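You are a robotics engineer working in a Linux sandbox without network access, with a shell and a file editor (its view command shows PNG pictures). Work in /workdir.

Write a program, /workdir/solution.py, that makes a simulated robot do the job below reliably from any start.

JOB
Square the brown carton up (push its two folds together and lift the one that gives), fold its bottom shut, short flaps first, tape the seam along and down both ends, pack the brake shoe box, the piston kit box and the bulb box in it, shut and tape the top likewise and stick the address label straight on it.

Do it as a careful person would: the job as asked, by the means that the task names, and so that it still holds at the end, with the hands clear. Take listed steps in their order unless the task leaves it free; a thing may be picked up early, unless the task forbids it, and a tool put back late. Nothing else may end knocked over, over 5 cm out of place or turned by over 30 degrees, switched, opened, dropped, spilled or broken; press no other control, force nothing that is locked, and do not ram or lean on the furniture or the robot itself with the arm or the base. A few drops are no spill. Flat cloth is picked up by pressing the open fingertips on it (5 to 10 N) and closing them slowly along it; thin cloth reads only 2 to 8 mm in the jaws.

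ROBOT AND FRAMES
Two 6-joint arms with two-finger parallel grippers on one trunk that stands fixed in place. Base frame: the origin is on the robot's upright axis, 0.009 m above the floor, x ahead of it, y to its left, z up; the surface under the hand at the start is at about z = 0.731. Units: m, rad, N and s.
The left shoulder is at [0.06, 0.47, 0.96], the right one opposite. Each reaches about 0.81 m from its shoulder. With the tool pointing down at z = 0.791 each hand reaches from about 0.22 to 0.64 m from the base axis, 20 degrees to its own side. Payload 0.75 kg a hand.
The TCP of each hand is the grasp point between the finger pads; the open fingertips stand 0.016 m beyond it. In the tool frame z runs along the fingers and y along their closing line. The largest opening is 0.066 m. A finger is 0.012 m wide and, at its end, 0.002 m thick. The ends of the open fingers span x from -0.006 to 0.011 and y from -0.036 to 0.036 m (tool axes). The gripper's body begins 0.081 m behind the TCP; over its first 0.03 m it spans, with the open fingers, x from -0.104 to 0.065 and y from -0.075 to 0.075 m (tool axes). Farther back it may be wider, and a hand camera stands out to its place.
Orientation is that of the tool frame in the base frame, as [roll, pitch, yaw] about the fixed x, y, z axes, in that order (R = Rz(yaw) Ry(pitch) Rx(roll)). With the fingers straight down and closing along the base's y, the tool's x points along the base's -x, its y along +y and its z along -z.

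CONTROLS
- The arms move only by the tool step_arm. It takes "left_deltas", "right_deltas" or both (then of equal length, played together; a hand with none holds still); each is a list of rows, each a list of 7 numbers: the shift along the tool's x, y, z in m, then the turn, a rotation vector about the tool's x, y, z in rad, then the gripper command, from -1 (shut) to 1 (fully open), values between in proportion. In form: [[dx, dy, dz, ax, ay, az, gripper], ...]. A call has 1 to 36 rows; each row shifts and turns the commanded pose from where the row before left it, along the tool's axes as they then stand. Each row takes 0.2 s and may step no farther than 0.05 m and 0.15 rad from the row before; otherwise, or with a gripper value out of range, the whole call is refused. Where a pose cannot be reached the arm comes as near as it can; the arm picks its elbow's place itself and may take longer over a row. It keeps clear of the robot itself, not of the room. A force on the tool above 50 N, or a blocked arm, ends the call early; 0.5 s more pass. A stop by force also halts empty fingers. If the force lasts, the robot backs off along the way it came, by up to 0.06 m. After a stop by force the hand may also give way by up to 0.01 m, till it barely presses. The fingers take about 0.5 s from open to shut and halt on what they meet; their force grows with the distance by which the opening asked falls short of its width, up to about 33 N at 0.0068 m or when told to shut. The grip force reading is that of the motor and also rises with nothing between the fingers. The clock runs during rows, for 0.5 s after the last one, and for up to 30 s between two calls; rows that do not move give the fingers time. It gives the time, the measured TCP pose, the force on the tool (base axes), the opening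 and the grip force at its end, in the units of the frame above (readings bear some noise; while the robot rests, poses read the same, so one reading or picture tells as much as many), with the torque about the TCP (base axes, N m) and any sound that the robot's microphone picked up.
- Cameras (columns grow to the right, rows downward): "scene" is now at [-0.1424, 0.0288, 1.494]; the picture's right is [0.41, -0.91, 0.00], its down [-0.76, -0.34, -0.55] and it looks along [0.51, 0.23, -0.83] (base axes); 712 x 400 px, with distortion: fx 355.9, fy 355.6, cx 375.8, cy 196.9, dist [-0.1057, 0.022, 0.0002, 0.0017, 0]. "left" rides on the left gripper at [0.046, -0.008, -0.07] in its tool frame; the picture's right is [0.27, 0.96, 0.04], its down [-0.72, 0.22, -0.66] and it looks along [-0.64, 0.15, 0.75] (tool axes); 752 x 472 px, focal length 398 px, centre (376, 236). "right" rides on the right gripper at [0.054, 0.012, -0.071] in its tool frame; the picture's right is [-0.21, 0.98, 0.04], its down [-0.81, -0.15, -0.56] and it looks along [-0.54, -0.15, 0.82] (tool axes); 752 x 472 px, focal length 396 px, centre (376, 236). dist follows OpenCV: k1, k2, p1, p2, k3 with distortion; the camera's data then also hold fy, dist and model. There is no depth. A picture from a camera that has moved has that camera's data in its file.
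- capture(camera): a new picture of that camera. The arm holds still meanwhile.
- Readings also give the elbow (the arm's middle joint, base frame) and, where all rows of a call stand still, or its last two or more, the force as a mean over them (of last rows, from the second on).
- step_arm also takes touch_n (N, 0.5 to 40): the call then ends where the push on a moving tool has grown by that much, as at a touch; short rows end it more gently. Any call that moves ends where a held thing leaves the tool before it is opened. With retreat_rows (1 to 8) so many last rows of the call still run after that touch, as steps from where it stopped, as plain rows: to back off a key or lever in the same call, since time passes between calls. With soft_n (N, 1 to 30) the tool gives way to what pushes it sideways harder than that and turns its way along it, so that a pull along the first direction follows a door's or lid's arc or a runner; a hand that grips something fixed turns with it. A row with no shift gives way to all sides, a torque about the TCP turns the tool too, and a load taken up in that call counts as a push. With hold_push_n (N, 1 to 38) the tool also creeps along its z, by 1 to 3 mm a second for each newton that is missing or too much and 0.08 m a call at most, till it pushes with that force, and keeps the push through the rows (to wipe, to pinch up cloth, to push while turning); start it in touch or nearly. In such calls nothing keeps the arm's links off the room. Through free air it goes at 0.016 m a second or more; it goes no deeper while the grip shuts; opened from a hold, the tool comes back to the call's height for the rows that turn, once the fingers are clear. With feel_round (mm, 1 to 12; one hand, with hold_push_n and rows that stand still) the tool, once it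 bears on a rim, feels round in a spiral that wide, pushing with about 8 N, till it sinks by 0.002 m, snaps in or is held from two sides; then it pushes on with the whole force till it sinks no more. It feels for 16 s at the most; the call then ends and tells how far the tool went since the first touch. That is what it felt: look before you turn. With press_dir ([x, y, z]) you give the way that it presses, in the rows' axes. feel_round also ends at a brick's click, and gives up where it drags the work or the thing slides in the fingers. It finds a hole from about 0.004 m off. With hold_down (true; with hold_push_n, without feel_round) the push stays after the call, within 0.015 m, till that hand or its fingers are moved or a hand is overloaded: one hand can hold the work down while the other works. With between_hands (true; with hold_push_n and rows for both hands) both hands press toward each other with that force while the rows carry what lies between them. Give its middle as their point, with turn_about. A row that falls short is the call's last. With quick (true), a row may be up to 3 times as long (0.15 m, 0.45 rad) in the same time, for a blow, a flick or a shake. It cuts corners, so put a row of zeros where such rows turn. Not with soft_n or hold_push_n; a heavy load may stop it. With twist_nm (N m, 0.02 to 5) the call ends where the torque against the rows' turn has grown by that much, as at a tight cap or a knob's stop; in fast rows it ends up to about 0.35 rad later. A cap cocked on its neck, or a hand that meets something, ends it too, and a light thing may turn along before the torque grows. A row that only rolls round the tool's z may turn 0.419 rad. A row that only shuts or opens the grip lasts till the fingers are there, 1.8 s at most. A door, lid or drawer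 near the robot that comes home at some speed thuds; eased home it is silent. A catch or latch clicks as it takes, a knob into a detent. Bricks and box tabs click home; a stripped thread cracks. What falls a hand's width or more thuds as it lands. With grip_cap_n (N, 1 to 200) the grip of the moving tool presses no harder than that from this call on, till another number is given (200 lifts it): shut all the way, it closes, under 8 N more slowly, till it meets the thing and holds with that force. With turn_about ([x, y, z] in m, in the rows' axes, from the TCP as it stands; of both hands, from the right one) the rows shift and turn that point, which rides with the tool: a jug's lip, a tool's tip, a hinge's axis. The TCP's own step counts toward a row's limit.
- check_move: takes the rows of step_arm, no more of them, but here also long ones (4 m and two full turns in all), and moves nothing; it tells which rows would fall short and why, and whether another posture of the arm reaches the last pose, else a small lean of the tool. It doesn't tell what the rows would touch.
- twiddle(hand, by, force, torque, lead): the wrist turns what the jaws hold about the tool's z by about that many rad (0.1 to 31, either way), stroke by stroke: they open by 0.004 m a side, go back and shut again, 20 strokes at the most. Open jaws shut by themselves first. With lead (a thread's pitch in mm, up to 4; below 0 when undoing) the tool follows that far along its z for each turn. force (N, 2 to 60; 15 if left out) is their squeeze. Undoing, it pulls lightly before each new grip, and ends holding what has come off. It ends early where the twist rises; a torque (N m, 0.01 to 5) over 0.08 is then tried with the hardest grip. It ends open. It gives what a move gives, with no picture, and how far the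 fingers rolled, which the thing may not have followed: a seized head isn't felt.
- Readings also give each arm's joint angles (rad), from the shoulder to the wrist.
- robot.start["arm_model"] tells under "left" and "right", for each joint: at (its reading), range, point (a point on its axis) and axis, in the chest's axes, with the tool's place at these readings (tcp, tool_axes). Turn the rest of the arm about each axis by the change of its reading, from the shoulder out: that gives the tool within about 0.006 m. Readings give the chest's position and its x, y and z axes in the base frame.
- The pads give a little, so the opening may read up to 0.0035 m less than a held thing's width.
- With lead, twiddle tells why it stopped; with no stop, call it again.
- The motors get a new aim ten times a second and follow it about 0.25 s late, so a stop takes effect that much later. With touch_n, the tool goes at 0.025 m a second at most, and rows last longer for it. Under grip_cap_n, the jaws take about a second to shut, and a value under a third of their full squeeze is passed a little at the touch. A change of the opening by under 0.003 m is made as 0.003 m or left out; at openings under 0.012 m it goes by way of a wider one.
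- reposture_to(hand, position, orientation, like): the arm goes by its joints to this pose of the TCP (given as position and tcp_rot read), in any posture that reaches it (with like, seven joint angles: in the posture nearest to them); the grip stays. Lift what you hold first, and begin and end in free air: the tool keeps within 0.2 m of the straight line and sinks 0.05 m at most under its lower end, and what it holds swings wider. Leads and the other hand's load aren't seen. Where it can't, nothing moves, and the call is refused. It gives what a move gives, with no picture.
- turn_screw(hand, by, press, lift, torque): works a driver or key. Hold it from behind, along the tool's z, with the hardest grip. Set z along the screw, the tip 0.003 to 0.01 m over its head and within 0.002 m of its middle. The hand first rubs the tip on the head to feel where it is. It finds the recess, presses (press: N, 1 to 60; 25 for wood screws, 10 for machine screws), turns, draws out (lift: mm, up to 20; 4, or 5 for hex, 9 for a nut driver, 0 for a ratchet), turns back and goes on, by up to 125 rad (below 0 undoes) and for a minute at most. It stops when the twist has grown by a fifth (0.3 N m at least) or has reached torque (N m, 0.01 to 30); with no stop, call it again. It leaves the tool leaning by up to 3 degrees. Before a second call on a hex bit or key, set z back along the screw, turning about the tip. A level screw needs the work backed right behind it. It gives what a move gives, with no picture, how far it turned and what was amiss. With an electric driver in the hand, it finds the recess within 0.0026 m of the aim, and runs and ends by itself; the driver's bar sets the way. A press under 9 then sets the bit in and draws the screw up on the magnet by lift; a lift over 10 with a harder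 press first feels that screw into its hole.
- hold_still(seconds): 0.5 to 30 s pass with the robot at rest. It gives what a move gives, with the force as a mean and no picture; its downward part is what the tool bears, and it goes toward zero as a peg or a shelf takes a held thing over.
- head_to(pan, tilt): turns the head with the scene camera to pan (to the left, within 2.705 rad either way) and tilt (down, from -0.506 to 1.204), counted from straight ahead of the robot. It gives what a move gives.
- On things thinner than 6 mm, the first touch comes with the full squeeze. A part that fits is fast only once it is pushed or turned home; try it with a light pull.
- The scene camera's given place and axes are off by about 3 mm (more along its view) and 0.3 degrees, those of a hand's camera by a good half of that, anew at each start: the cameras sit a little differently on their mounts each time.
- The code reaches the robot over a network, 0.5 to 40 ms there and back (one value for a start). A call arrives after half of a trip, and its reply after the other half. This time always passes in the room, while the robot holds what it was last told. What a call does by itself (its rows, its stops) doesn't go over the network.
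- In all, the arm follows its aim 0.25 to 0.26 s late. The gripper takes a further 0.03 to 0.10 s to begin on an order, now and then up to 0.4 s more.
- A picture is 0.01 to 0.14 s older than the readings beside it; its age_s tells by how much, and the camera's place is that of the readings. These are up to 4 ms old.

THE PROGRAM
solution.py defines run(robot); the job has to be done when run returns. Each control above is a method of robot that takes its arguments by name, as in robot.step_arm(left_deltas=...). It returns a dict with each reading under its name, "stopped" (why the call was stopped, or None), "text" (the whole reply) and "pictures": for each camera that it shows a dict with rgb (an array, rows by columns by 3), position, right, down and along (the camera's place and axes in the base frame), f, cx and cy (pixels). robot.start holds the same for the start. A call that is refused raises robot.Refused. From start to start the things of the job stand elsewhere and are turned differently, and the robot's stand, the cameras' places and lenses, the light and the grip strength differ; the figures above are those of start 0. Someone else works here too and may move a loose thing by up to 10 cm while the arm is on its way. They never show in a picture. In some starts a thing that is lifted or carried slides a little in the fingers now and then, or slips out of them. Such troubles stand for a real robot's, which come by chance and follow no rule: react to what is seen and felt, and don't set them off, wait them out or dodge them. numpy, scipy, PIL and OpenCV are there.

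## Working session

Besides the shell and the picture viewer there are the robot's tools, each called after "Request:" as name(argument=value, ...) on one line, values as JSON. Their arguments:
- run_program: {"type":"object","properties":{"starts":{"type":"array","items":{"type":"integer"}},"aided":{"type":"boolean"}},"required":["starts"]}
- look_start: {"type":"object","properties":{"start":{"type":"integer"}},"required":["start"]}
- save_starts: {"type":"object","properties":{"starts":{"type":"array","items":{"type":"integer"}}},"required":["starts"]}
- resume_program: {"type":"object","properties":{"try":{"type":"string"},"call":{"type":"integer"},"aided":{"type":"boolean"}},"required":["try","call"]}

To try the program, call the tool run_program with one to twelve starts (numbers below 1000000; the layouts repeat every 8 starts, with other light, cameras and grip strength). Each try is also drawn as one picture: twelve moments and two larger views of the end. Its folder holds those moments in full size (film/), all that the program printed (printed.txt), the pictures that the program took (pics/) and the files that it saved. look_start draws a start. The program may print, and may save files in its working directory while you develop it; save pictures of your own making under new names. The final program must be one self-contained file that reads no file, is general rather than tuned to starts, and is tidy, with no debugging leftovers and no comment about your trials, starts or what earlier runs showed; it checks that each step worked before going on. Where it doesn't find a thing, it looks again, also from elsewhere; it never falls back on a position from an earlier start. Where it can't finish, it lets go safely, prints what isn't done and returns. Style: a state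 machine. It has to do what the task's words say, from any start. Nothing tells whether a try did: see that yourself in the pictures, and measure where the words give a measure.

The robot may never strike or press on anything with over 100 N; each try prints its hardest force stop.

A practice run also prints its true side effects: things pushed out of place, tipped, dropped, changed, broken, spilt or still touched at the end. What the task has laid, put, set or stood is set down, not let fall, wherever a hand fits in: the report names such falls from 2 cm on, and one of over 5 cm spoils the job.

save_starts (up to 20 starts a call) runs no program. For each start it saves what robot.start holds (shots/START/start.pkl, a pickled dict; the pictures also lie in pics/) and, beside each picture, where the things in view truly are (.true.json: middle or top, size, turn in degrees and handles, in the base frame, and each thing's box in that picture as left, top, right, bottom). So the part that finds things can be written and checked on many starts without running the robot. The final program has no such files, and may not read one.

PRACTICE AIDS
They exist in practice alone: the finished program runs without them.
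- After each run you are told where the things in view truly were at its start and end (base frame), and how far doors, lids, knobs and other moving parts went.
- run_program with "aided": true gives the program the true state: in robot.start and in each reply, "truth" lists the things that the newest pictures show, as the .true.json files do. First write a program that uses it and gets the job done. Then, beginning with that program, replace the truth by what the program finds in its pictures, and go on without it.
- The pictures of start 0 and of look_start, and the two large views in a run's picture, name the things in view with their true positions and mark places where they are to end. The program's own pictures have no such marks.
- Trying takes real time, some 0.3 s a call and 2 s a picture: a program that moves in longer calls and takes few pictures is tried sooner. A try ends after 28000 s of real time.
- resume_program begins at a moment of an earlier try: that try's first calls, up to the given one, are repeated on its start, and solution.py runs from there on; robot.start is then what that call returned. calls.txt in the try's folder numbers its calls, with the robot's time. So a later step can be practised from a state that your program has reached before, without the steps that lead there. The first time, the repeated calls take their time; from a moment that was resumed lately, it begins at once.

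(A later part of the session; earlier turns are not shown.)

```bash
cd /workdir && ./LS 140 | head -60 && wc -l p/*.py
```

```text
140_start102: == 43 done call 569 t=1159
140_start103: == 43 done call 569 t=1142
140_start104: == 69 recover call 854 t=1711
72:  [43] TROUBLE the tape gun does not hang straight in the jaws r(565,-343,1110) lag(2,-1,-4) F(10,1,-8) w18 |
254:  [120] TROUBLE the tape does not run along the whole seam and down both ends |
297:  [137] TROUBLE the tape does not run along the whole seam and down both ends |
321:  [145] TROUBLE the tape gun does not hang straight in the jaws r(587,-371,1033) lag(-1,1,0) F(4,-1,2) w19 |
348:  [153] TROUBLE the roller has caught on the carton r(512,-272,1083) lag(-24,43,-1) F(25,-14,-10) w29 |
359:  STOP 822 stopped in row 3 (right hand): the force on the tool passed its limit at 87 N (the readings are from after the stop); the commanded pose is now the measured one
360:  note 822 ["left hand out of reach, approached as far as the arm can: row 3 (row 3: the arm would meet the robot's body; short by 0.012 m and 0.017 rad)"]
361:  [156] TROUBLE stopped in row 3 (right hand): the force on the tool passed its limit at 87 N (the readings are from after the stop); the commanded pose is now the measured one |
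363:  note 830 ["left hand out of reach, approached as far as the arm can: row 1 (row 1: the arm would meet the robot's body; short by 0.014 m and 0.017 rad)"]
364:  note 832 ["left hand out of reach, approached as far as the arm can: row 1 (row 1: the arm would meet the robot's body; short by 0.015 m and 0.0 rad)"]
365:  note 834 ["left hand out of reach, approached as far as the arm can: row 1 (row 1: the arm would meet the robot's body; short by 0.016 m and 0.0 rad)"]
366:  note 836 ["left hand out of reach, approached as far as the arm can: row 1 (row 1: the arm would meet the robot's body; short by 0.014 m and 0.0 rad)"]
370:  note 851 ['the right wrist leant on something, up to 27 N']
371:  STOP 852 stopped in row 4 (right hand): the force on the tool passed its limit at 54 N (the readings are from after the stop); the commanded pose is now the measured one
372:  note 852 ["left hand out of reach, approached as far as the arm can: row 3 (row 3: the arm would meet the robot's body; short by 0.012 m and 0.017 rad)", 'the right wrist leant on something, up 
373:  note 853 ['hardest press of base, trunk or arm so far: 31 N']
374:  note 854 ['hardest press of base, trunk or arm so far: 31 N']
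375:  [158] TROUBLE stopped in row 4 (right hand): the force on the tool passed its limit at 54 N (the readings are from after the stop); the commanded pose is now the measured one |
140_start105: == 41 done call 564 t=1160
140_start106: == 28 done call 337 t=655
91:  [52] TROUBLE the tape does not run along the whole seam and down both ends |
97:  [54] TROUBLE the right hand cannot reach that far |
101:  [55] TROUBLE the right hand cannot reach that far |
105:  [56] TROUBLE the right hand cannot reach that far |
109:  [57] TROUBLE the right hand cannot reach that far |
113:  [58] TROUBLE the right hand cannot reach that far |
140_start107: == 41 done call 567 t=1144
140_start108: == 46 done call 593 t=1167
111:  [63] TROUBLE the brake shoe box has moved |
140_start109: == 43 done call 577 t=1178
140_start110: == 33 done call 346 t=646
67:  STOP 171 stopped in row 4 (right hand): the held thing left the tool; the commanded pose is now the measured one
68:  [39] TROUBLE stopped in row 4 (right hand): the held thing left the tool; the commanded pose is now the measured one r(449,-273,1080) lag(0,0,0) F(1,1,-2) w0 | thud
82:  [45] TROUBLE the tape gun is not to be seen as it should stand |
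96:  [51] TROUBLE the tape gun is not to be seen as it should stand |
110:  [57] TROUBLE the tape gun is not to be seen as it should stand |
124:  [63] TROUBLE the tape gun is not to be seen as it should stand |
138:  [69] TROUBLE the tape gun is not to be seen as it should stand |
140_start111: == 43 done call 569 t=1151
  336 p/a_geom.py
  215 p/b_things.py
  350 p/c_eyes.py
  942 p/d_job.py
   82 p/z_dev.py
 1925 total
```

```bash
cd /workdir && cat p/d_job.py
```

```text
# ---------------------------------------------------------------- the job

PARK = {hand: Pose(vec(0.33, -0.35 * SIDE[hand], 1.12), axes(-Z, -X)) for hand in HANDS}
VIEWPOINTS = ((0, 55, 0, 0.36), (-35, 55, 10, 0.3), (-30, 65, 80, 0.3), (0, 75, 130, 0.3), (20, 60, 60, 0.22), (35, 55, -10, 0.3),
              (30, 65, -80, 0.3), (0, 75, -130, 0.3), (-20, 60, -60, 0.22))
STAND_PLACE = ((0.395, 0.021), (-0.115, 0.03), (rad(-59), 0.05))
FOLDING_DRIFT = vec(0.002, -0.005, 0, rad(3))
WORK_PLACE = ((0.4, 0.018), (-0.12, 0.03), (rad(-59), 0.03))
REST_PLACE = ((0.38, 0.05), (-0.08, 0.08), (rad(-75), 0.2))
PACK_PLACE = ((0.35, 0.05), (-0.04, 0.06), (rad(-90), 0.17))
FOLD_SPANS = ((0, 0.053), (0.01, 0.036), (-0.01, 0.036), (0.018, 0.02), (-0.018, 0.02))
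SHIFTING = (0, 13, 13, 0.033), (0, 13, 13, 0)
GUN_ALOFT, GUN_HANGING = rad([0, 0, 70, 0, 110]), rad([4, 8, 65, 90, 12, -100])
CREASED = (48, 87, 40, 87)
SQUEEZE, CROSSING, MOST_DROOP_DEG, ROLLER_DRIFT = 13, 0.23, 50, 0.005
GUN_SPARE = 0.088  # with less reach to spare, the shoulder cannot lift the tape gun
STEPS = ('square the carton up', 'shut and tape the bottom', 'pack the boxes', 'shut and tape the top', 'stick the label on')
SHUTTING = ('true_up', 'fold_short', 'fold_far', 'fold_near', 'hold_flaps', 'take_gun', 'right_gun', 'tape', 'check_tape')
PACKING = ('pick_box', 'free_box', 'fetch_box', 'place_box')
STEP_BACK = {**dict.fromkeys(SHUTTING, 'check_place'), 'square': 'check_square', 'lift_gun': 'check_tape', 'put_gun': 'check_tape',
             **dict.fromkeys(PACKING, 'check_box'), 'lay_label': 'find_label', 'check_label': 'find_label'}


def clamp(middle, yaw, roll_deg, dips_deg, clearance, gap=0.043):
    """Both hands' fingertips on the end walls; they hold only while the dips stay under about 16 degrees."""
    along = level(yaw)
    up, poses = turn(along, rad(roll_deg)) @ Z, {}
    for hand, dip in zip(HANDS, rad(dips_deg)):
        inward = -SIDE[hand] * along
        spot = middle - inward * (LENGTH / 2 + CARD + clearance + 0.006 * abs(sin(dip)))
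        poses[hand] = fingertips(spot, axes(inward * cos(dip) - up * sin(dip), -up), gap)
    return poses


def pinch(carton, hand, side, angle_deg, gap=None):
    """The hand at its own end of a long flap that stands at that angle."""
    flap = carton.flap(side, rad(angle_deg))
    inward = -SIDE[hand] * carton.R[:, 0]
    R = axes(inward * cos(rad(22)) - flap.R[:, 2] * sin(rad(22)), -flap.R[:, 2])
    return fingertips(flap.at(0, 0, 0.048) - inward * (LENGTH / 2 - 0.022), R, gap)


def on_edge(flap, R):
    """The shut hand with the back of its lower finger on a flap's edge."""
    return Pose(flap.at(0, -CARD / 2, FLAP) + R @ vec(0.007, 0.0065 * np.sign(R[2, 1]), -0.003), R, 0)


def on_near_flap(carton, angle_deg, off=0.0):
    R = axes(dipped(carton.R[:, 1], 45 + angle_deg / 7), -carton.R[:, 0])
    return fingertips(carton.flap(NEAR, rad(angle_deg)).at(0.026, -CARD / 2 - off, 0.056), R, 0)


def on_far_flap(carton, angle_deg, off=0.0, gap=0.0, lean_deg=14):
    """The left hand's far finger on the far flap; as the jaws open, the other one passes over the seam."""
    u, flap = carton.R[:, 0], carton.flap(FAR, rad(angle_deg))
    R = turn(u, rad(-lean_deg)) @ axes(dipped(u, 62), -Z)
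    return fingertips(flap.at(0.05, -CARD / 2 - off, 0.049), R, gap, x=0.009, y=gap / 2 + 0.001)


def gun_grip(gun, gap=None, hold=GUN_PICK):
    """The right hand on the handle, a little askew if the wrist could not turn far enough otherwise."""
    grip = Pose(gun.p, gun.R) @ hold
    return roomiest('right', [Pose(grip.p, turn(Z, skew) @ grip.R, gap) for skew in rad([0, 4, -4, 8, -8])], [])


def gun_raised(gun, share, hold):
    """The way up from the table: an arc about the gun's head, which may stay down as it swivels in the jaws, then straight on."""
    angle, arm = min(1.6 * share ** 2, rad(MOST_DROOP_DEG)), GUN_ROLLER[0] - GUN_PIVOT[0]
    return gun_grip(gun, None, hold).moved(arm * (gun.R[:, 0] * (1 - cos(angle)) + Z * (sin(angle) + 1.6 * share ** 2 - angle)))


def gun_at(lid, along, height, lean_deg):
    """The gun's pose for a place of the roller, leaning the way it travels; at steep leans it tilts to keep the wrist off the deck."""
    lid = lid @ nudge(vec(0, 0, 0, -rad(np.interp(lean_deg, [50, 70], [0, 6])), 0, 0), -Z * 0.035)
    R = lid.R @ turn(Y, -rad(lean_deg)) @ np.column_stack([-Z, X, -Y])
    return Pose(lid.at(along, 0, height) - R @ GUN_ROLLER, R)


def gun_beside(carton, droop, off=0.0, up=0.0):
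    """The right hand with the gun's side against the carton's right end, if the gun droops by that share of the most it can."""
    wall = Pose(carton.at(LENGTH / 2 + CARD + GUN_THICKNESS / 2 + off, -0.04, 0), turn(Z, rad(84)) @ carton.R)
    return gun_at(wall, 0, up, 10) @ swivel(-rad(MOST_DROOP_DEG + 15) * droop) @ GUN_GRIP


def steepest_lean(lid, height, misreading):
    """The farther the handle leans at the left end, the less the roller's push pries the jaws open."""
    def margin(lean_deg):
        pose = gun_at(lid, -LENGTH / 2 - CARD - ROLLER_RADIUS, height, lean_deg) @ GUN_GRIP
        off_deck = [room('right', hand.moved(-lid.R[:, 0] * 0.017), []) for hand in (pose, pose @ misreading)]
        return min(0.005, *off_deck, spare_reach('right', pose) - GUN_SPARE)

    return max(range(86, 58, -2), key=margin)


def steady(lid, up):
    """The left hand on the lid's far corner, out of the gun's way."""
    away = lid.R @ level(rad(124))
    return fingertips(lid.at(-0.085, 0.06, up), axes(dipped(-away, 55), np.cross(Z, away)), 0)


def on_label(lid, along, up=0.0):
    return fingertips(lid.at(along, 0, up), axes(dipped(-lid.R[:, 0], 64), -Z), 0.04, x=0.009)


def viewing(hand, target, aside_deg, dip_deg, roll_deg, away):
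    """The hand pose from which its camera sees a target above the fingers."""
    sight = dipped(level(heading(target - SHOULDER[hand]) + SIDE[hand] * rad(aside_deg)), dip_deg)
    R = turn(sight, SIDE[hand] * rad(roll_deg)) @ axes(sight, -Z) @ turn(Y, rad(28))
    return Pose(target - sight * away - R @ vec(0.05, 0, -0.07), R, WIDE)


def box_grip(box, way, lean_deg, from_end, bite, dip_deg):
    """The left hand across a box, dipped along it one way or the other and leaning toward the robot."""
    (length, width, height), along = box.size, box.R[:, 0] * way * np.sign(box.R[:, 0] @ level(rad(-80)))
    lean = rad(lean_deg) * np.sign(np.cross(Z, along) @ (box.p - SHOULDER['left']))
    jut = (bite + width / 2 * abs(sin(lean))) * np.tan(lean)
    top = Pose(box.p + along * (length / 2 - from_end) + Z * height, turn(along, lean))
    gap = width * cos(lean) + abs(jut) + 0.016
    return top @ fingertips(-Z * bite - np.cross(Z, along) * jut / 2, axes(dipped(along, dip_deg), -along), min(gap, WIDE), x=0)


def best_box_grip(box, blocks):
    """The room for the first grip that has enough, its manner, and whether the box can be packed with it."""
    packing = [(way, lean, *box.hold) for lean in range(0, 7 if box.size[1] > 0.048 else 13, 2) for way in (1, -1)]
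    by_end = [(way, lean, box.size[0] - 0.022, 0.013, dip) for lean in range(0, 29, 2) for dip in (65, 80, 55, 45) for way in (1, -1)]

    def margin(manner):
        grip = box_grip(box, *manner)
        return min(0.001, room('left', grip, blocks), spare_reach('left', grip.back(0.1)) - 0.006)

    best = max(packing + by_end, key=margin)
    return margin(best), best, best in packing


def behind_box(box, way, across, aside_deg, dip_deg):
    """The shut left hand at the end from which it pushes a box one way or the other."""
    (length, width, height), outward = box.size, level(heading(box.p - SHOULDER['left']) + rad(aside_deg))
    return fingertips(box.at(-way * (length / 2 + 0.018), across * width, height - 0.014), axes(dipped(outward, dip_deg), -outward), 0)


def box_slot(carton, slot, box, height):
    """The left hand with a box at a height over its place: slots 1 and -1 are at the carton's ends, 0 between them."""
    w, (from_end, bite, dip_deg) = carton.R[:, 1], box.hold
    lowered = np.interp(height, [0.075, CROSSING], [1, 0])
    lean, aside, across = mix((rad(12), -0.03, 0.012), (rad(18) * slot, 0.059 * slot, 0.069 - from_end), lowered)
    spot = carton.at(aside, across, 0.009 - HEIGHT / 2 + height + box.size[2] - bite + abs(sin(lean)) * box.size[1] / 2)
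    return fingertips(spot, turn(w, -lean) @ axes(dipped(w, dip_deg), -w), x=0)


class Job:
    """A state machine: each state is a method that does one step, checks it and names the next state."""

    def __init__(self, robot):
        self.arms = Arms(robot)
        self.eyes = Eyes(robot, self.arms)
        self.state = 'survey'
        self.upright = False
        self.table = self.carton = self.gun = self.label = None
        self.boxes, self.other_stances, self.fold_height = [], [], 0.0028
        self.gun_place = self.taken_at = self.set_at = None
        self.failed, self.troubles, self.box_tries, self.steps_done = None, Counter(), Counter(), 0

    def run(self):
        while self.state != 'done':
            checkpoint(self)  #D
            try:
                self.state = getattr(self, self.state)()
            except (Trouble, self.arms.robot.Refused) as trouble:
                print(f'{self.state}: {trouble}')
                note(f'TROUBLE {trouble}')  #D
                self.troubles[self.state] += 1
                self.failed = self.failed if self.state == 'recover' else self.state
                self.state = 'recover' if self.troubles['recover'] < 4 else 'give_up'
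        checkpoint(self)  #D

    def recover(self):
        """Frees and parks the hands, and goes back far enough to try the failed step again."""
        arms, clear = self.arms, PARK['left'].p[2] - 0.08
        has_gun = arms.gap['right'] == 0 and arms.width('right') > 0.015
        if self.failed in ('fold_far', 'fold_near'):
            arms.jaws('left', 0.03)
        if has_gun and self.failed in ('tape', 'lift_gun') and self.held_gun().R[1, 2] < -0.95:
            self.lift_gun()
        for hand, laden in (('right', has_gun), ('left', self.taken_at)):
            arms.withdraw(hand, 0 if laden else 0.04, clear + 0.08 * bool(laden))
            if not laden:
                arms.swing(**{hand: arms.aim[hand] * (0.3, 1, 1, 1, 1, 1)})
        if has_gun:
            self.put_gun()
        arms.swing(**PARK)
        if self.failed not in ('lay_label', 'rub_label', 'check_label'):
            self.let_go()
        return STEP_BACK.get(self.failed, self.failed) if self.troubles[self.failed] < 5 else 'give_up'

    def let_go(self):
        """Puts what the left hand holds back where it was taken, and opens the hand."""
        arms, grip, self.taken_at = self.arms, self.taken_at, None
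        if grip and arms.gap['left'] == 0 and (arms.width('left') > 0.02 or not self.boxes):
            grip = replace(grip, gap=None)
            arms.swing(left=grip.back(0.05).moved(Z * 0.06))
            arms.line(0.008, left=grip)
            arms.jaws('left', arms.width('left') + 0.014)
            arms.line(left=grip.back(0.09))
            arms.swing(left=PARK['left'])
        arms.jaws('left', WIDE)

    def give_up(self):
        with suppress(Trouble, self.arms.robot.Refused):
            self.let_go()
        print('Not done: ' + '; '.join(STEPS[self.steps_done:]))
        return 'done'

    def look(self):
        self.carton = self.eyes.follow(self.carton, *self.other_stances)
        return self.carton

    def inspect(self, hand, thing, away=0.24):
        """Looks at a thing closely with a hand's camera."""
        poses = [viewing(hand, thing.p, 0, dip_deg, 0, away) for dip_deg in (70, 60, 50, 40, 33)]
        self.arms.swing(**{hand: roomiest(hand, poses, self.blocks() + self.carton.blocks(), 0.02)})
        return self.eyes.follow(thing, camera=hand)

    def rests_on(self, hand, pose):
        miss = self.arms.pose(hand).p - pose.p
        return abs(miss[2]) < 0.006 and norm(miss) < 0.02

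    def held_gun(self):
        """The gun in the right hand, in the frame of the carton's lid."""
        return self.carton.lid().inverse() @ self.arms.pose('right') @ GUN_GRIP.inverse()

    def label_lies(self, within, within_deg):
        lid, view = self.look().lid(), self.eyes.view()
        label, share = refine(view, search(view, LaidLabel(lid.p, lid.R), range(-9, 10, 3), 0.04))
        log('  laid', I_(1000 * (label.p - lid.p)), deg(heading(lid.R.T @ label.R[:, 0])), share)  #D
        return share > label.likeness and label.near(lid, within, within_deg)

    def blocks(self, but=None):
        return [block for thing in (self.gun, self.label, *self.boxes) if thing is not but for block in thing.blocks()]

    def slide_room(self, box, goal):
        """The least room for a box on its straight way to a goal."""
        blocks = self.blocks(but=box) + self.carton.blocks()
        way = {s: box.solids()[0] + (goal.p - box.p) * s for s in (0.2, 0.4, 0.6, 0.8, 1)}
        margins = [min(distance(hull, block), distance(block, hull)) + 0.008 * (1 - s) for s, hull in way.items() for block in blocks]
        return min(*margins, (goal.p - self.table.p) @ self.table.R[:, 0] - 0.05)

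    def survey(self):
        arms, eyes = self.arms, self.eyes
        eyes.face(attempt=self.troubles['survey'])
        for hand in HANDS:
            arms.take_up(hand)
        arms.swing(**PARK)
        views = [eyes.view()]
        carton = find_carton(views[0])
        for hand in HANDS:
            for viewpoint in VIEWPOINTS:
                pose = viewing(hand, carton.at(SIDE[hand] * 0.06, 0, 0), *viewpoint)
                if spare_reach(hand, pose) > 0.02 and joint_room(best_posture(hand, [pose])) > 0.1:
                    arms.swing(**{hand: pose})
                    views.append(eyes.view(hand))
            arms.swing(**{hand: PARK[hand]})
        views.append(eyes.view())
        self.carton, shares = eyes.calibrate(views, carton)
        log('shares', I_(np.array(shares) * 100))  #D
        require(min(shares[0], shares[-1], np.median(shares)) > 0.55, 'the pictures of the flat carton do not agree')
        eyes.face()
        self.table, self.gun, self.label, self.boxes = eyes.find_rest(self.carton)
        return 'square'

    def square(self):
        """Pushes the folds together, lifts the right one and takes it well past upright, since the card springs back."""
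        arms, carton, blocks = self.arms, self.look(), self.blocks()
        u, foot = carton.R[:, 0], carton.wall(NEAR).at(0, -CARD / 2, 0)
        start = 2.7 if carton.shape[0] < rad(10) else deg(carton.shape[0])
        sliding = max(28, start), 78

        def at_fold(hand, along, height, tilt_deg, aside, gap):
            outward = SIDE[hand] * u
            spot = foot + outward * LENGTH / 2 + u * along + np.cross(Z, u) * aside + Z * height
            return fingertips(spot, axes(dipped(-outward, 90 - tilt_deg), outward), gap, x=-0.004)

        spans = {hand: max(FOLD_SPANS, key=lambda span: min(0.003, room(hand, at_fold(hand, along, 0.008, 22, *span), blocks)))
< truncated lines 283-650 >
...('right')), 5.5, 0, rest=3, feel=0)

        arms.swing(right=[gun_at(lid, *key) @ GUN_GRIP for key in (now[:3], (end, -0.04, -70), (0, 0, 10), (-end, -0.04, 60))])
        miss = aside()
        require(miss is not None and abs(miss) < 0.033, 'the tape gun does not hang straight in the jaws')
        askew = miss - np.clip(miss, -0.008, 0.008)
        bias[1] = ROLLER_DRIFT - 0.7 * miss - 0.3 * askew
        roll(end + 0.02, -0.041, first_lean(-0.041), 0, 0, step=0.015)
        width = arms.width('right')
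        for height in (-0.043, -0.04, -0.026, -0.012, -0.003):
            sunk = hang(20)
            roll(end - sunk / 10, height + sunk, first_lean(height) - deg(sunk / 0.2), -5, 0, rest=3, feel=0)
            bias[1] += askew / 8
        roll(end + 0.004, top + 0.02, -45, 0, 0)
        bias[0] /= 2
        for along, over in ((0.101, 0.02), (0.086, 0.008)):
            roll(along + 0.002, top + over, 5, 0, 0)
            bias[1] -= 0.7 * (aside() or 0)
            roll(along, top, 5, 0, -6, rest=3, feel=2)
        for along in (0.075, 0.05):
            bias[1] -= 0.7 * (aside() or 0)
            roll(along, top, 5, 0, -8, feel=2)
        bias[1] -= 0.7 * (aside() or 0)
        arms.line(0.01, left=arms.pose('left').moved(Z * 0.04 - u * 0.01))
        arms.swing(left=steady(lid, 0.03))
        arms.line(0.005, left=arms.pressing('left', steady(lid, 0), -Z * 16))
        note('hold')  #D
        for along in (0, -0.06, -0.095):
            bias[1] += ROLLER_DRIFT / 3
            roll(along, top, 8, 0, -9, feel=2)
        note('try')  #D
        roll(now[0] - roller()[0] - 0.105, top, 8, 0, -9, rest=2)
        roll(min(-0.108, roller()[0]), top + 0.002, 20, 0, 0)
        bias[:] = 0.003 - 0.5 * bias[2], bias[1], 0.3 * bias[2]
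        roll(-end - 0.017, top, 50, 0, -1)
        arms.line(0.005, left=arms.pressing('left', steady(lid, 0), -Z * 20))
        roll(-end - 0.017, -0.005, steepest_lean(lid, -0.009, arms.misreading('right')), 0, 0)
        width, rips = arms.width('right'), arms.sounds['rip']
        for first in (-0.009, -0.003, 0.003):
            if arms.sounds['rip'] == rips:  # the tape is heard unrolling once it has taken round the corner
                for height in (first, first - 0.002, -0.031):
                    press_left_end(height)
        press_left_end(-0.05)
        note('end', 'scene', now[2])  #D
        roll(-end, now[1], 30, 3, 0, rest=3)
        return 'lift_gun'

    def lift_gun(self):
        """Takes the gun off the carton from wherever its roller is, and then the left hand."""
        arms, lid, gun = self.arms, self.carton.lid(), self.held_gun()
        along, _, height = gun.at(*GUN_ROLLER)
        keys = [(along, height, deg(np.arcsin(gun.R[0, 0]))), (1.22 * along, height + 0.004, -200 * along),
                (1.35 * along, 0.06, -120 * along), (0.1, 0.1, 0)]
        for a, b in zip(keys, keys[1:]):
            arms.sweep(lambda s: {'right': gun_at(lid, *mix(a, b, s)) @ GUN_GRIP}, 12)
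        arms.line(0.01, left=arms.pose('left').moved(Z * 0.05))
        return 'put_gun'

    def put_gun(self):
        """Between its two uses the gun lies a little aside if it is in the way; in the end it is back in its place."""
        arms, span = self.arms, np.vstack(self.gun_place.blocks())[:, 1]
        aside = np.clip(span.max() + 0.35, 0, max(0.04, span.min() + 0.49))
        self.gun = self.gun_place if self.upright else self.gun_place.varied(vec(0, -aside, 0, 0))
        arms.swing(left=PARK['left'])
        self.swing_gun(gun_raised(self.gun, 1, GUN_GRIP))
        arms.sweep(lambda s: {'right': gun_raised(self.gun, 1 - s, GUN_GRIP)}, 22, rest=2)
        arms.jaws('right', 0.034)
        arms.line(right=gun_grip(self.gun).back(0.2))
        arms.swing(right=PARK['right'])
        return 'check_tape'

    def check_tape(self):
        arms, lid = self.arms, self.look().lid()
        on_top = tape_runs(self.eyes.view(), lid.at(-0.102, 0, 0), lid.at(0.102, 0, 0), lid.R[:, 1])
        edges = {hand: lid.at(SIDE[hand] * (LENGTH / 2 + CARD), 0, 0) for hand in HANDS}
        arms.swing(**{hand: viewing(hand, edges[hand] - Z * 0.03, aside_deg, 38, 0, 0.22) for hand, aside_deg in zip(HANDS, (0, 50))})
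        on_ends = [tape_runs(self.eyes.view(hand), edge - Z * 0.01, edge - Z * 0.032, lid.R[:, 1]) for hand, edge in edges.items()]
        arms.swing(**PARK)
        require(on_top and all(on_ends), 'the tape does not run along the whole seam and down both ends')
        self.steps_done += 1
        return 'take_label' if self.upright else 'tip_over'

    def tip_over(self):
        self.carry(REST_PLACE, (75, 12, 12, 0.015), (-15, 12, 12, 0.03),
                   lambda carton: clamp(carton.at(0, -0.036, -0.026), heading(carton.R[:, 0]), 80, (12, 12), 0.01).items())
        return 'set_upright'

    def set_upright(self):
        def needs(carton):
            carton = replace(carton, R=carton.R * (1, -1, -1))
            return [('left', box_slot(carton, -1, self.boxes[0], height)) for height in (0.075, CROSSING)]

        self.carry(PACK_PLACE, (80, 12, 12, 0.036), (-10, 13, 13, 0.026), needs)
        self.carton = Carton(self.carton.p, self.carton.R * (1, -1, -1), vec(np.pi - self.carton.shape[0], 0, 0, 0, 0, np.pi / 2))
        self.upright = True
        return 'pick_box'

    def pick_box(self):
        """Takes the nearest box; one that cannot be taken as it must be held in the carton is first brought closer."""
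        arms, carton = self.arms, self.carton
        self.boxes = sorted((self.eyes.follow(box, masks=carton.solids()) for box in self.boxes), key=lambda box: box.p[0])
        box = self.boxes[0]
        margin, manner, packable = best_box_grip(box, self.blocks(but=box) + carton.blocks())
        log('room', margin, manner)  #D
        self.box_tries[box.name] += 1
        require(self.box_tries[box.name] < 9, f'the {box.name} cannot be taken')
        if margin < -0.002:
            return 'free_box'
        grip = box_grip(box, *manner)
        arms.swing(left=[grip.back(0.1) @ nudge(vec(0, 0, 0, 0, rad(11), 0), -Z * HAND), grip])
        box = self.boxes[0] = self.eyes.confirm(box, 'left', 0.02)
        grip = box_grip(box, *manner)
        arms.line(0.012, left=grip.back(0.035), rest=3)
        require(abs((self.eyes.confirm(box, 'left', 0.02).p - box.p) @ box.R[:, 1]) < 0.007, f'the {box.name} has moved')
        arms.line(0.01, left=grip, rest=2)
        note('around', None)  #D
        require(norm(arms.lag('left')) < 0.009, 'the fingers have come down on something')
        require(-0.009 < arms.jaws('left', 0, 4) - box.size[1] < (0.009 if packable else 0.013), f'the jaws have missed the {box.name}')
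        arms.jaws('left', 0, BOXES[box.name].squeeze)
        self.taken_at = grip
        note('grip', 'left')  #D
        if not packable:
            return 'fetch_box'
        arms.line(0.008, left=arms.goal('left').back(0.03).moved(Z * 0.04))
        note('lifted', 'left')  #D
        return 'place_box'

    def free_box(self):
        """Pushes a box out along its length, since the jaws cannot get round it where it is."""
        arms, box = self.arms, self.boxes[0]
        blocks = self.blocks(but=box) + self.carton.blocks()

        def pushed(by):
            return box.varied(vec(*box.R[:, 0] * by, 0))

        goals = {by: min(self.slide_room(box, pushed(by)), best_box_grip(pushed(by), blocks)[0] + 0.004)
                 for by in (0.05, -0.05, 0.08, -0.08, 0.12, -0.12)}

        def merit(by, *manner):
            start, end = (behind_box(pushed(shift), np.sign(by), *manner) for shift in (0, by))
            return goals[by] + min(0.008, room('left', start, blocks + box.blocks()), room('left', end, blocks))

        by, *manner = max(product(goals, (0, 0.3, -0.3), (0, 20, -20, 40, -40), (75, 60, 45, 35)), key=lambda option: merit(*option))
        log('free', by, manner, merit(by, *manner), goals)  #D
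        start = behind_box(self.inspect('left', box, 0.2), np.sign(by), *manner)
        arms.swing(left=start.back(0.09))
        arms.line(0.01, left=start)
        require(norm(arms.lag('left')) < 0.009, 'the fingers have come down on something')
        note('on', 'left')  #D
        arms.line(0.005, left=start.moved(box.R[:, 0] * (by + 0.01 * np.sign(by))))
        note('pushed', 'left')  #D
        arms.line(0.01, left=arms.goal('left').back(0.09))
        arms.swing(left=PARK['left'])
        self.boxes[0] = self.eyes.follow(pushed(by), masks=self.carton.solids())
        require(not self.boxes[0].near(box, 0.015, 15), f'the {box.name} has not come free')
        return 'pick_box'

    def fetch_box(self):
        """Slides the held box to the nearest free spot at which it can be taken for packing."""
        arms, box = self.arms, self.boxes[0]
        blocks = self.blocks(but=box) + self.carton.blocks()

        def merit(goal):
            margin = min(0.01, self.slide_room(box, goal), room('left', box_grip(goal, 1, 0, *box.hold), blocks))
            return margin - 0.01 * norm(goal.p - box.p)

        goal = max((box.varied(vec(x, y, 0, 0)) for x in np.arange(-0.24, 0.01, 0.03) for y in np.arange(-0.06, 0.13, 0.03)), key=merit)
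        log('fetch', goal.p - box.p, merit(goal))  #D
        arms.line(0.008, left=arms.goal('left').moved(goal.p - box.p + Z * 0.002))
        arms.jaws('left', WIDE)
        self.boxes[0], self.taken_at = goal, None
        arms.line(0.01, left=arms.goal('left').back(0.09))
        arms.swing(left=PARK['left'])
        return 'pick_box'

    def place_box(self):
        arms, carton, box = self.arms, self.look(), self.boxes[0]
        slot = (0, -1, 1)[len(self.boxes) - 1]
        outside = box_slot(carton, slot, box, CROSSING).moved(carton.R @ vec(-0.22, 0.05, 0))

        def move(a, b, count, rest=1):
            arms.sweep(lambda s: {'left': box_slot(carton, slot, box, a + (b - a) * s)}, count, rest)

        def check(most_lag):
            require(abs(arms.width('left') - box.size[1]) < 0.009, f'the {box.name} has slipped')
            require(norm(arms.lag('left')) < most_lag, f'the {box.name} has caught on something')
            self.eyes.confirm(carton)

        arms.swing(left=outside)
        arms.line(left=box_slot(carton, slot, box, CROSSING))
        check(0.014)
        note('over', 'left')  #D
        move(CROSSING, 0.04, 16)
        check(0.014)
        move(0.04, 0, 8, 3)
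        check(0.022)
        note('down', 'left')  #D
        arms.jaws('left', arms.width('left') + 0.009)
        self.taken_at = None
        move(0, CROSSING, 18)
        arms.line(left=outside)
        arms.swing(left=PARK['left'])
        return 'check_box'

    def check_box(self):
        if shows_inside(self.eyes.view(), self.look(), self.boxes[0]):
            del self.boxes[0]
        if self.boxes:
            return 'pick_box'
        self.steps_done = 3
        return 'shift'

    def shift(self):
        """Brings the carton to where both hands can fold and tape it."""
        self.carry(WORK_PLACE if self.upright else STAND_PLACE, *SHIFTING, self.work_needs)
        return self.next_fold()

    def next_fold(self):
        if min(self.carton.flap_deg(LEFT), self.carton.flap_deg(RIGHT)) < 45:
            return 'fold_short' if self.upright else 'true_up'
        return 'fold_far' if self.carton.flap_deg(NEAR) < 30 else 'hold_flaps'

    def check_place(self):
        """After a trouble in folding or taping: the flaps have sprung back, and the carton may have been moved."""
        self.carton = self.carton.sprung_back()
        return self.next_fold() if self.look().near(self.set_at, 0.025, 12) else 'shift'

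    def take_label(self):
        arms, carton = self.arms, self.look()
        self.label = label = self.inspect('left', self.eyes.follow(self.label, masks=carton.solids()))
        free_end, (along, across, _) = label.at(0.014 - LABEL_LENGTH / 2, 0, 0), label.R.T
        grips = [fingertips(free_end, turn(Z, skew) @ axes(dipped(along, 18), across * way), 0.02, x=0)
                 for skew in rad([0, -12, -24]) for way in (1, -1)]
        grip = max(grips, key=lambda grip: min(0.01, *(room('left', grip.back(back), carton.blocks()) for back in (0, 0.06, 0.12))))
        arms.swing(left=[grip.back(0.06).moved(Z * 0.1), grip])
        arms.line(left=grip.back(0.04))
        note('before', 'left')  #D
        arms.line(0.006, left=grip)
        arms.jaws('left', 0)
        self.taken_at = grip = replace(grip, gap=0)
        arms.line(0.006, left=grip.back(0.085).moved(Z * 0.025))
        arms.line(0.01, left=grip.back(0.135).moved(Z * 0.1))
        note('pulled', 'left')  #D
        return 'lay_label'

    def lay_label(self):
        """Sets the drooping end on the lid, brings the pinched end down in an arc and pins the label to free the finger from its glue."""
        arms, lid = self.arms, self.look().lid()
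        u, R = lid.R[:, 0], lid.R @ turn(Y, rad(4)) @ self.label.R.T @ self.taken_at.R

        def left(angle_deg, gap=0.0):
            return fingertips(lid.at(LABEL_LENGTH / 2 - 0.1 * cos(rad(angle_deg)), 0, 0.005 + 0.1 * sin(rad(angle_deg))), R, gap, x=0)

        arms.swing(left=left(35).moved(Z * 0.04))
        self.eyes.confirm(self.carton)
        arms.line(0.01, left=left(35).moved(Z * 0.01))
        require(label_hangs(self.eyes.view(), lid), 'the label is not in the jaws')
        arms.sweep(lambda s: {'left': left(35 * (1 - s))}, 15)
        arms.swing(right=[on_label(lid, 0.03, 0.1), on_label(lid, -0.05)])
        arms.line(right=on_label(lid, 0.03, 0.012))
        arms.line(0.005, right=arms.pressing('right', on_label(lid, 0.03), -Z * 14), rest=2)
        arms.jaws('left', 0.008)
        arms.line(0.003, left=left(0, 0.008).moved(-u * 0.03 + Z * 0.004))
        arms.line(left=left(0, 0.008).moved(-u * 0.08 + Z * 0.08))
        arms.line(0.01, right=on_label(lid, 0.03, 0.1))
        arms.swing(**PARK)
        return 'rub_label'

    def rub_label(self):
        arms, lid = self.arms, self.look().lid()
        arms.swing(right=[on_label(lid, 0.03, 0.1), on_label(lid, -0.05)])
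        for along in np.linspace(0.047, -0.047, 6):
            arms.line(right=on_label(lid, along, 0.014))
            arms.line(0.006, right=arms.pressing('right', on_label(lid, along), -Z * 10), rest=2)
            arms.line(0.01, right=on_label(lid, along, 0.016))
        arms.line(right=on_label(lid, -0.047, 0.1))
        arms.swing(**PARK)
        return 'check_label'

    def check_label(self):
        require(self.label_lies(0.04, 8), 'the label does not lie straight on the lid')
        return 'done'

    def find_label(self):
        """After a trouble in laying it: the label is still on its feeder, on the lid or on the fingers."""
        if refine(self.eyes.view(), self.label)[1] > 0.8:
            self.taken_at = None
            return 'take_label'
        return 'rub_label' if self.label_lies(0.06, 15) else 'lay_label'


def run(robot):
    Job(robot).run()
```

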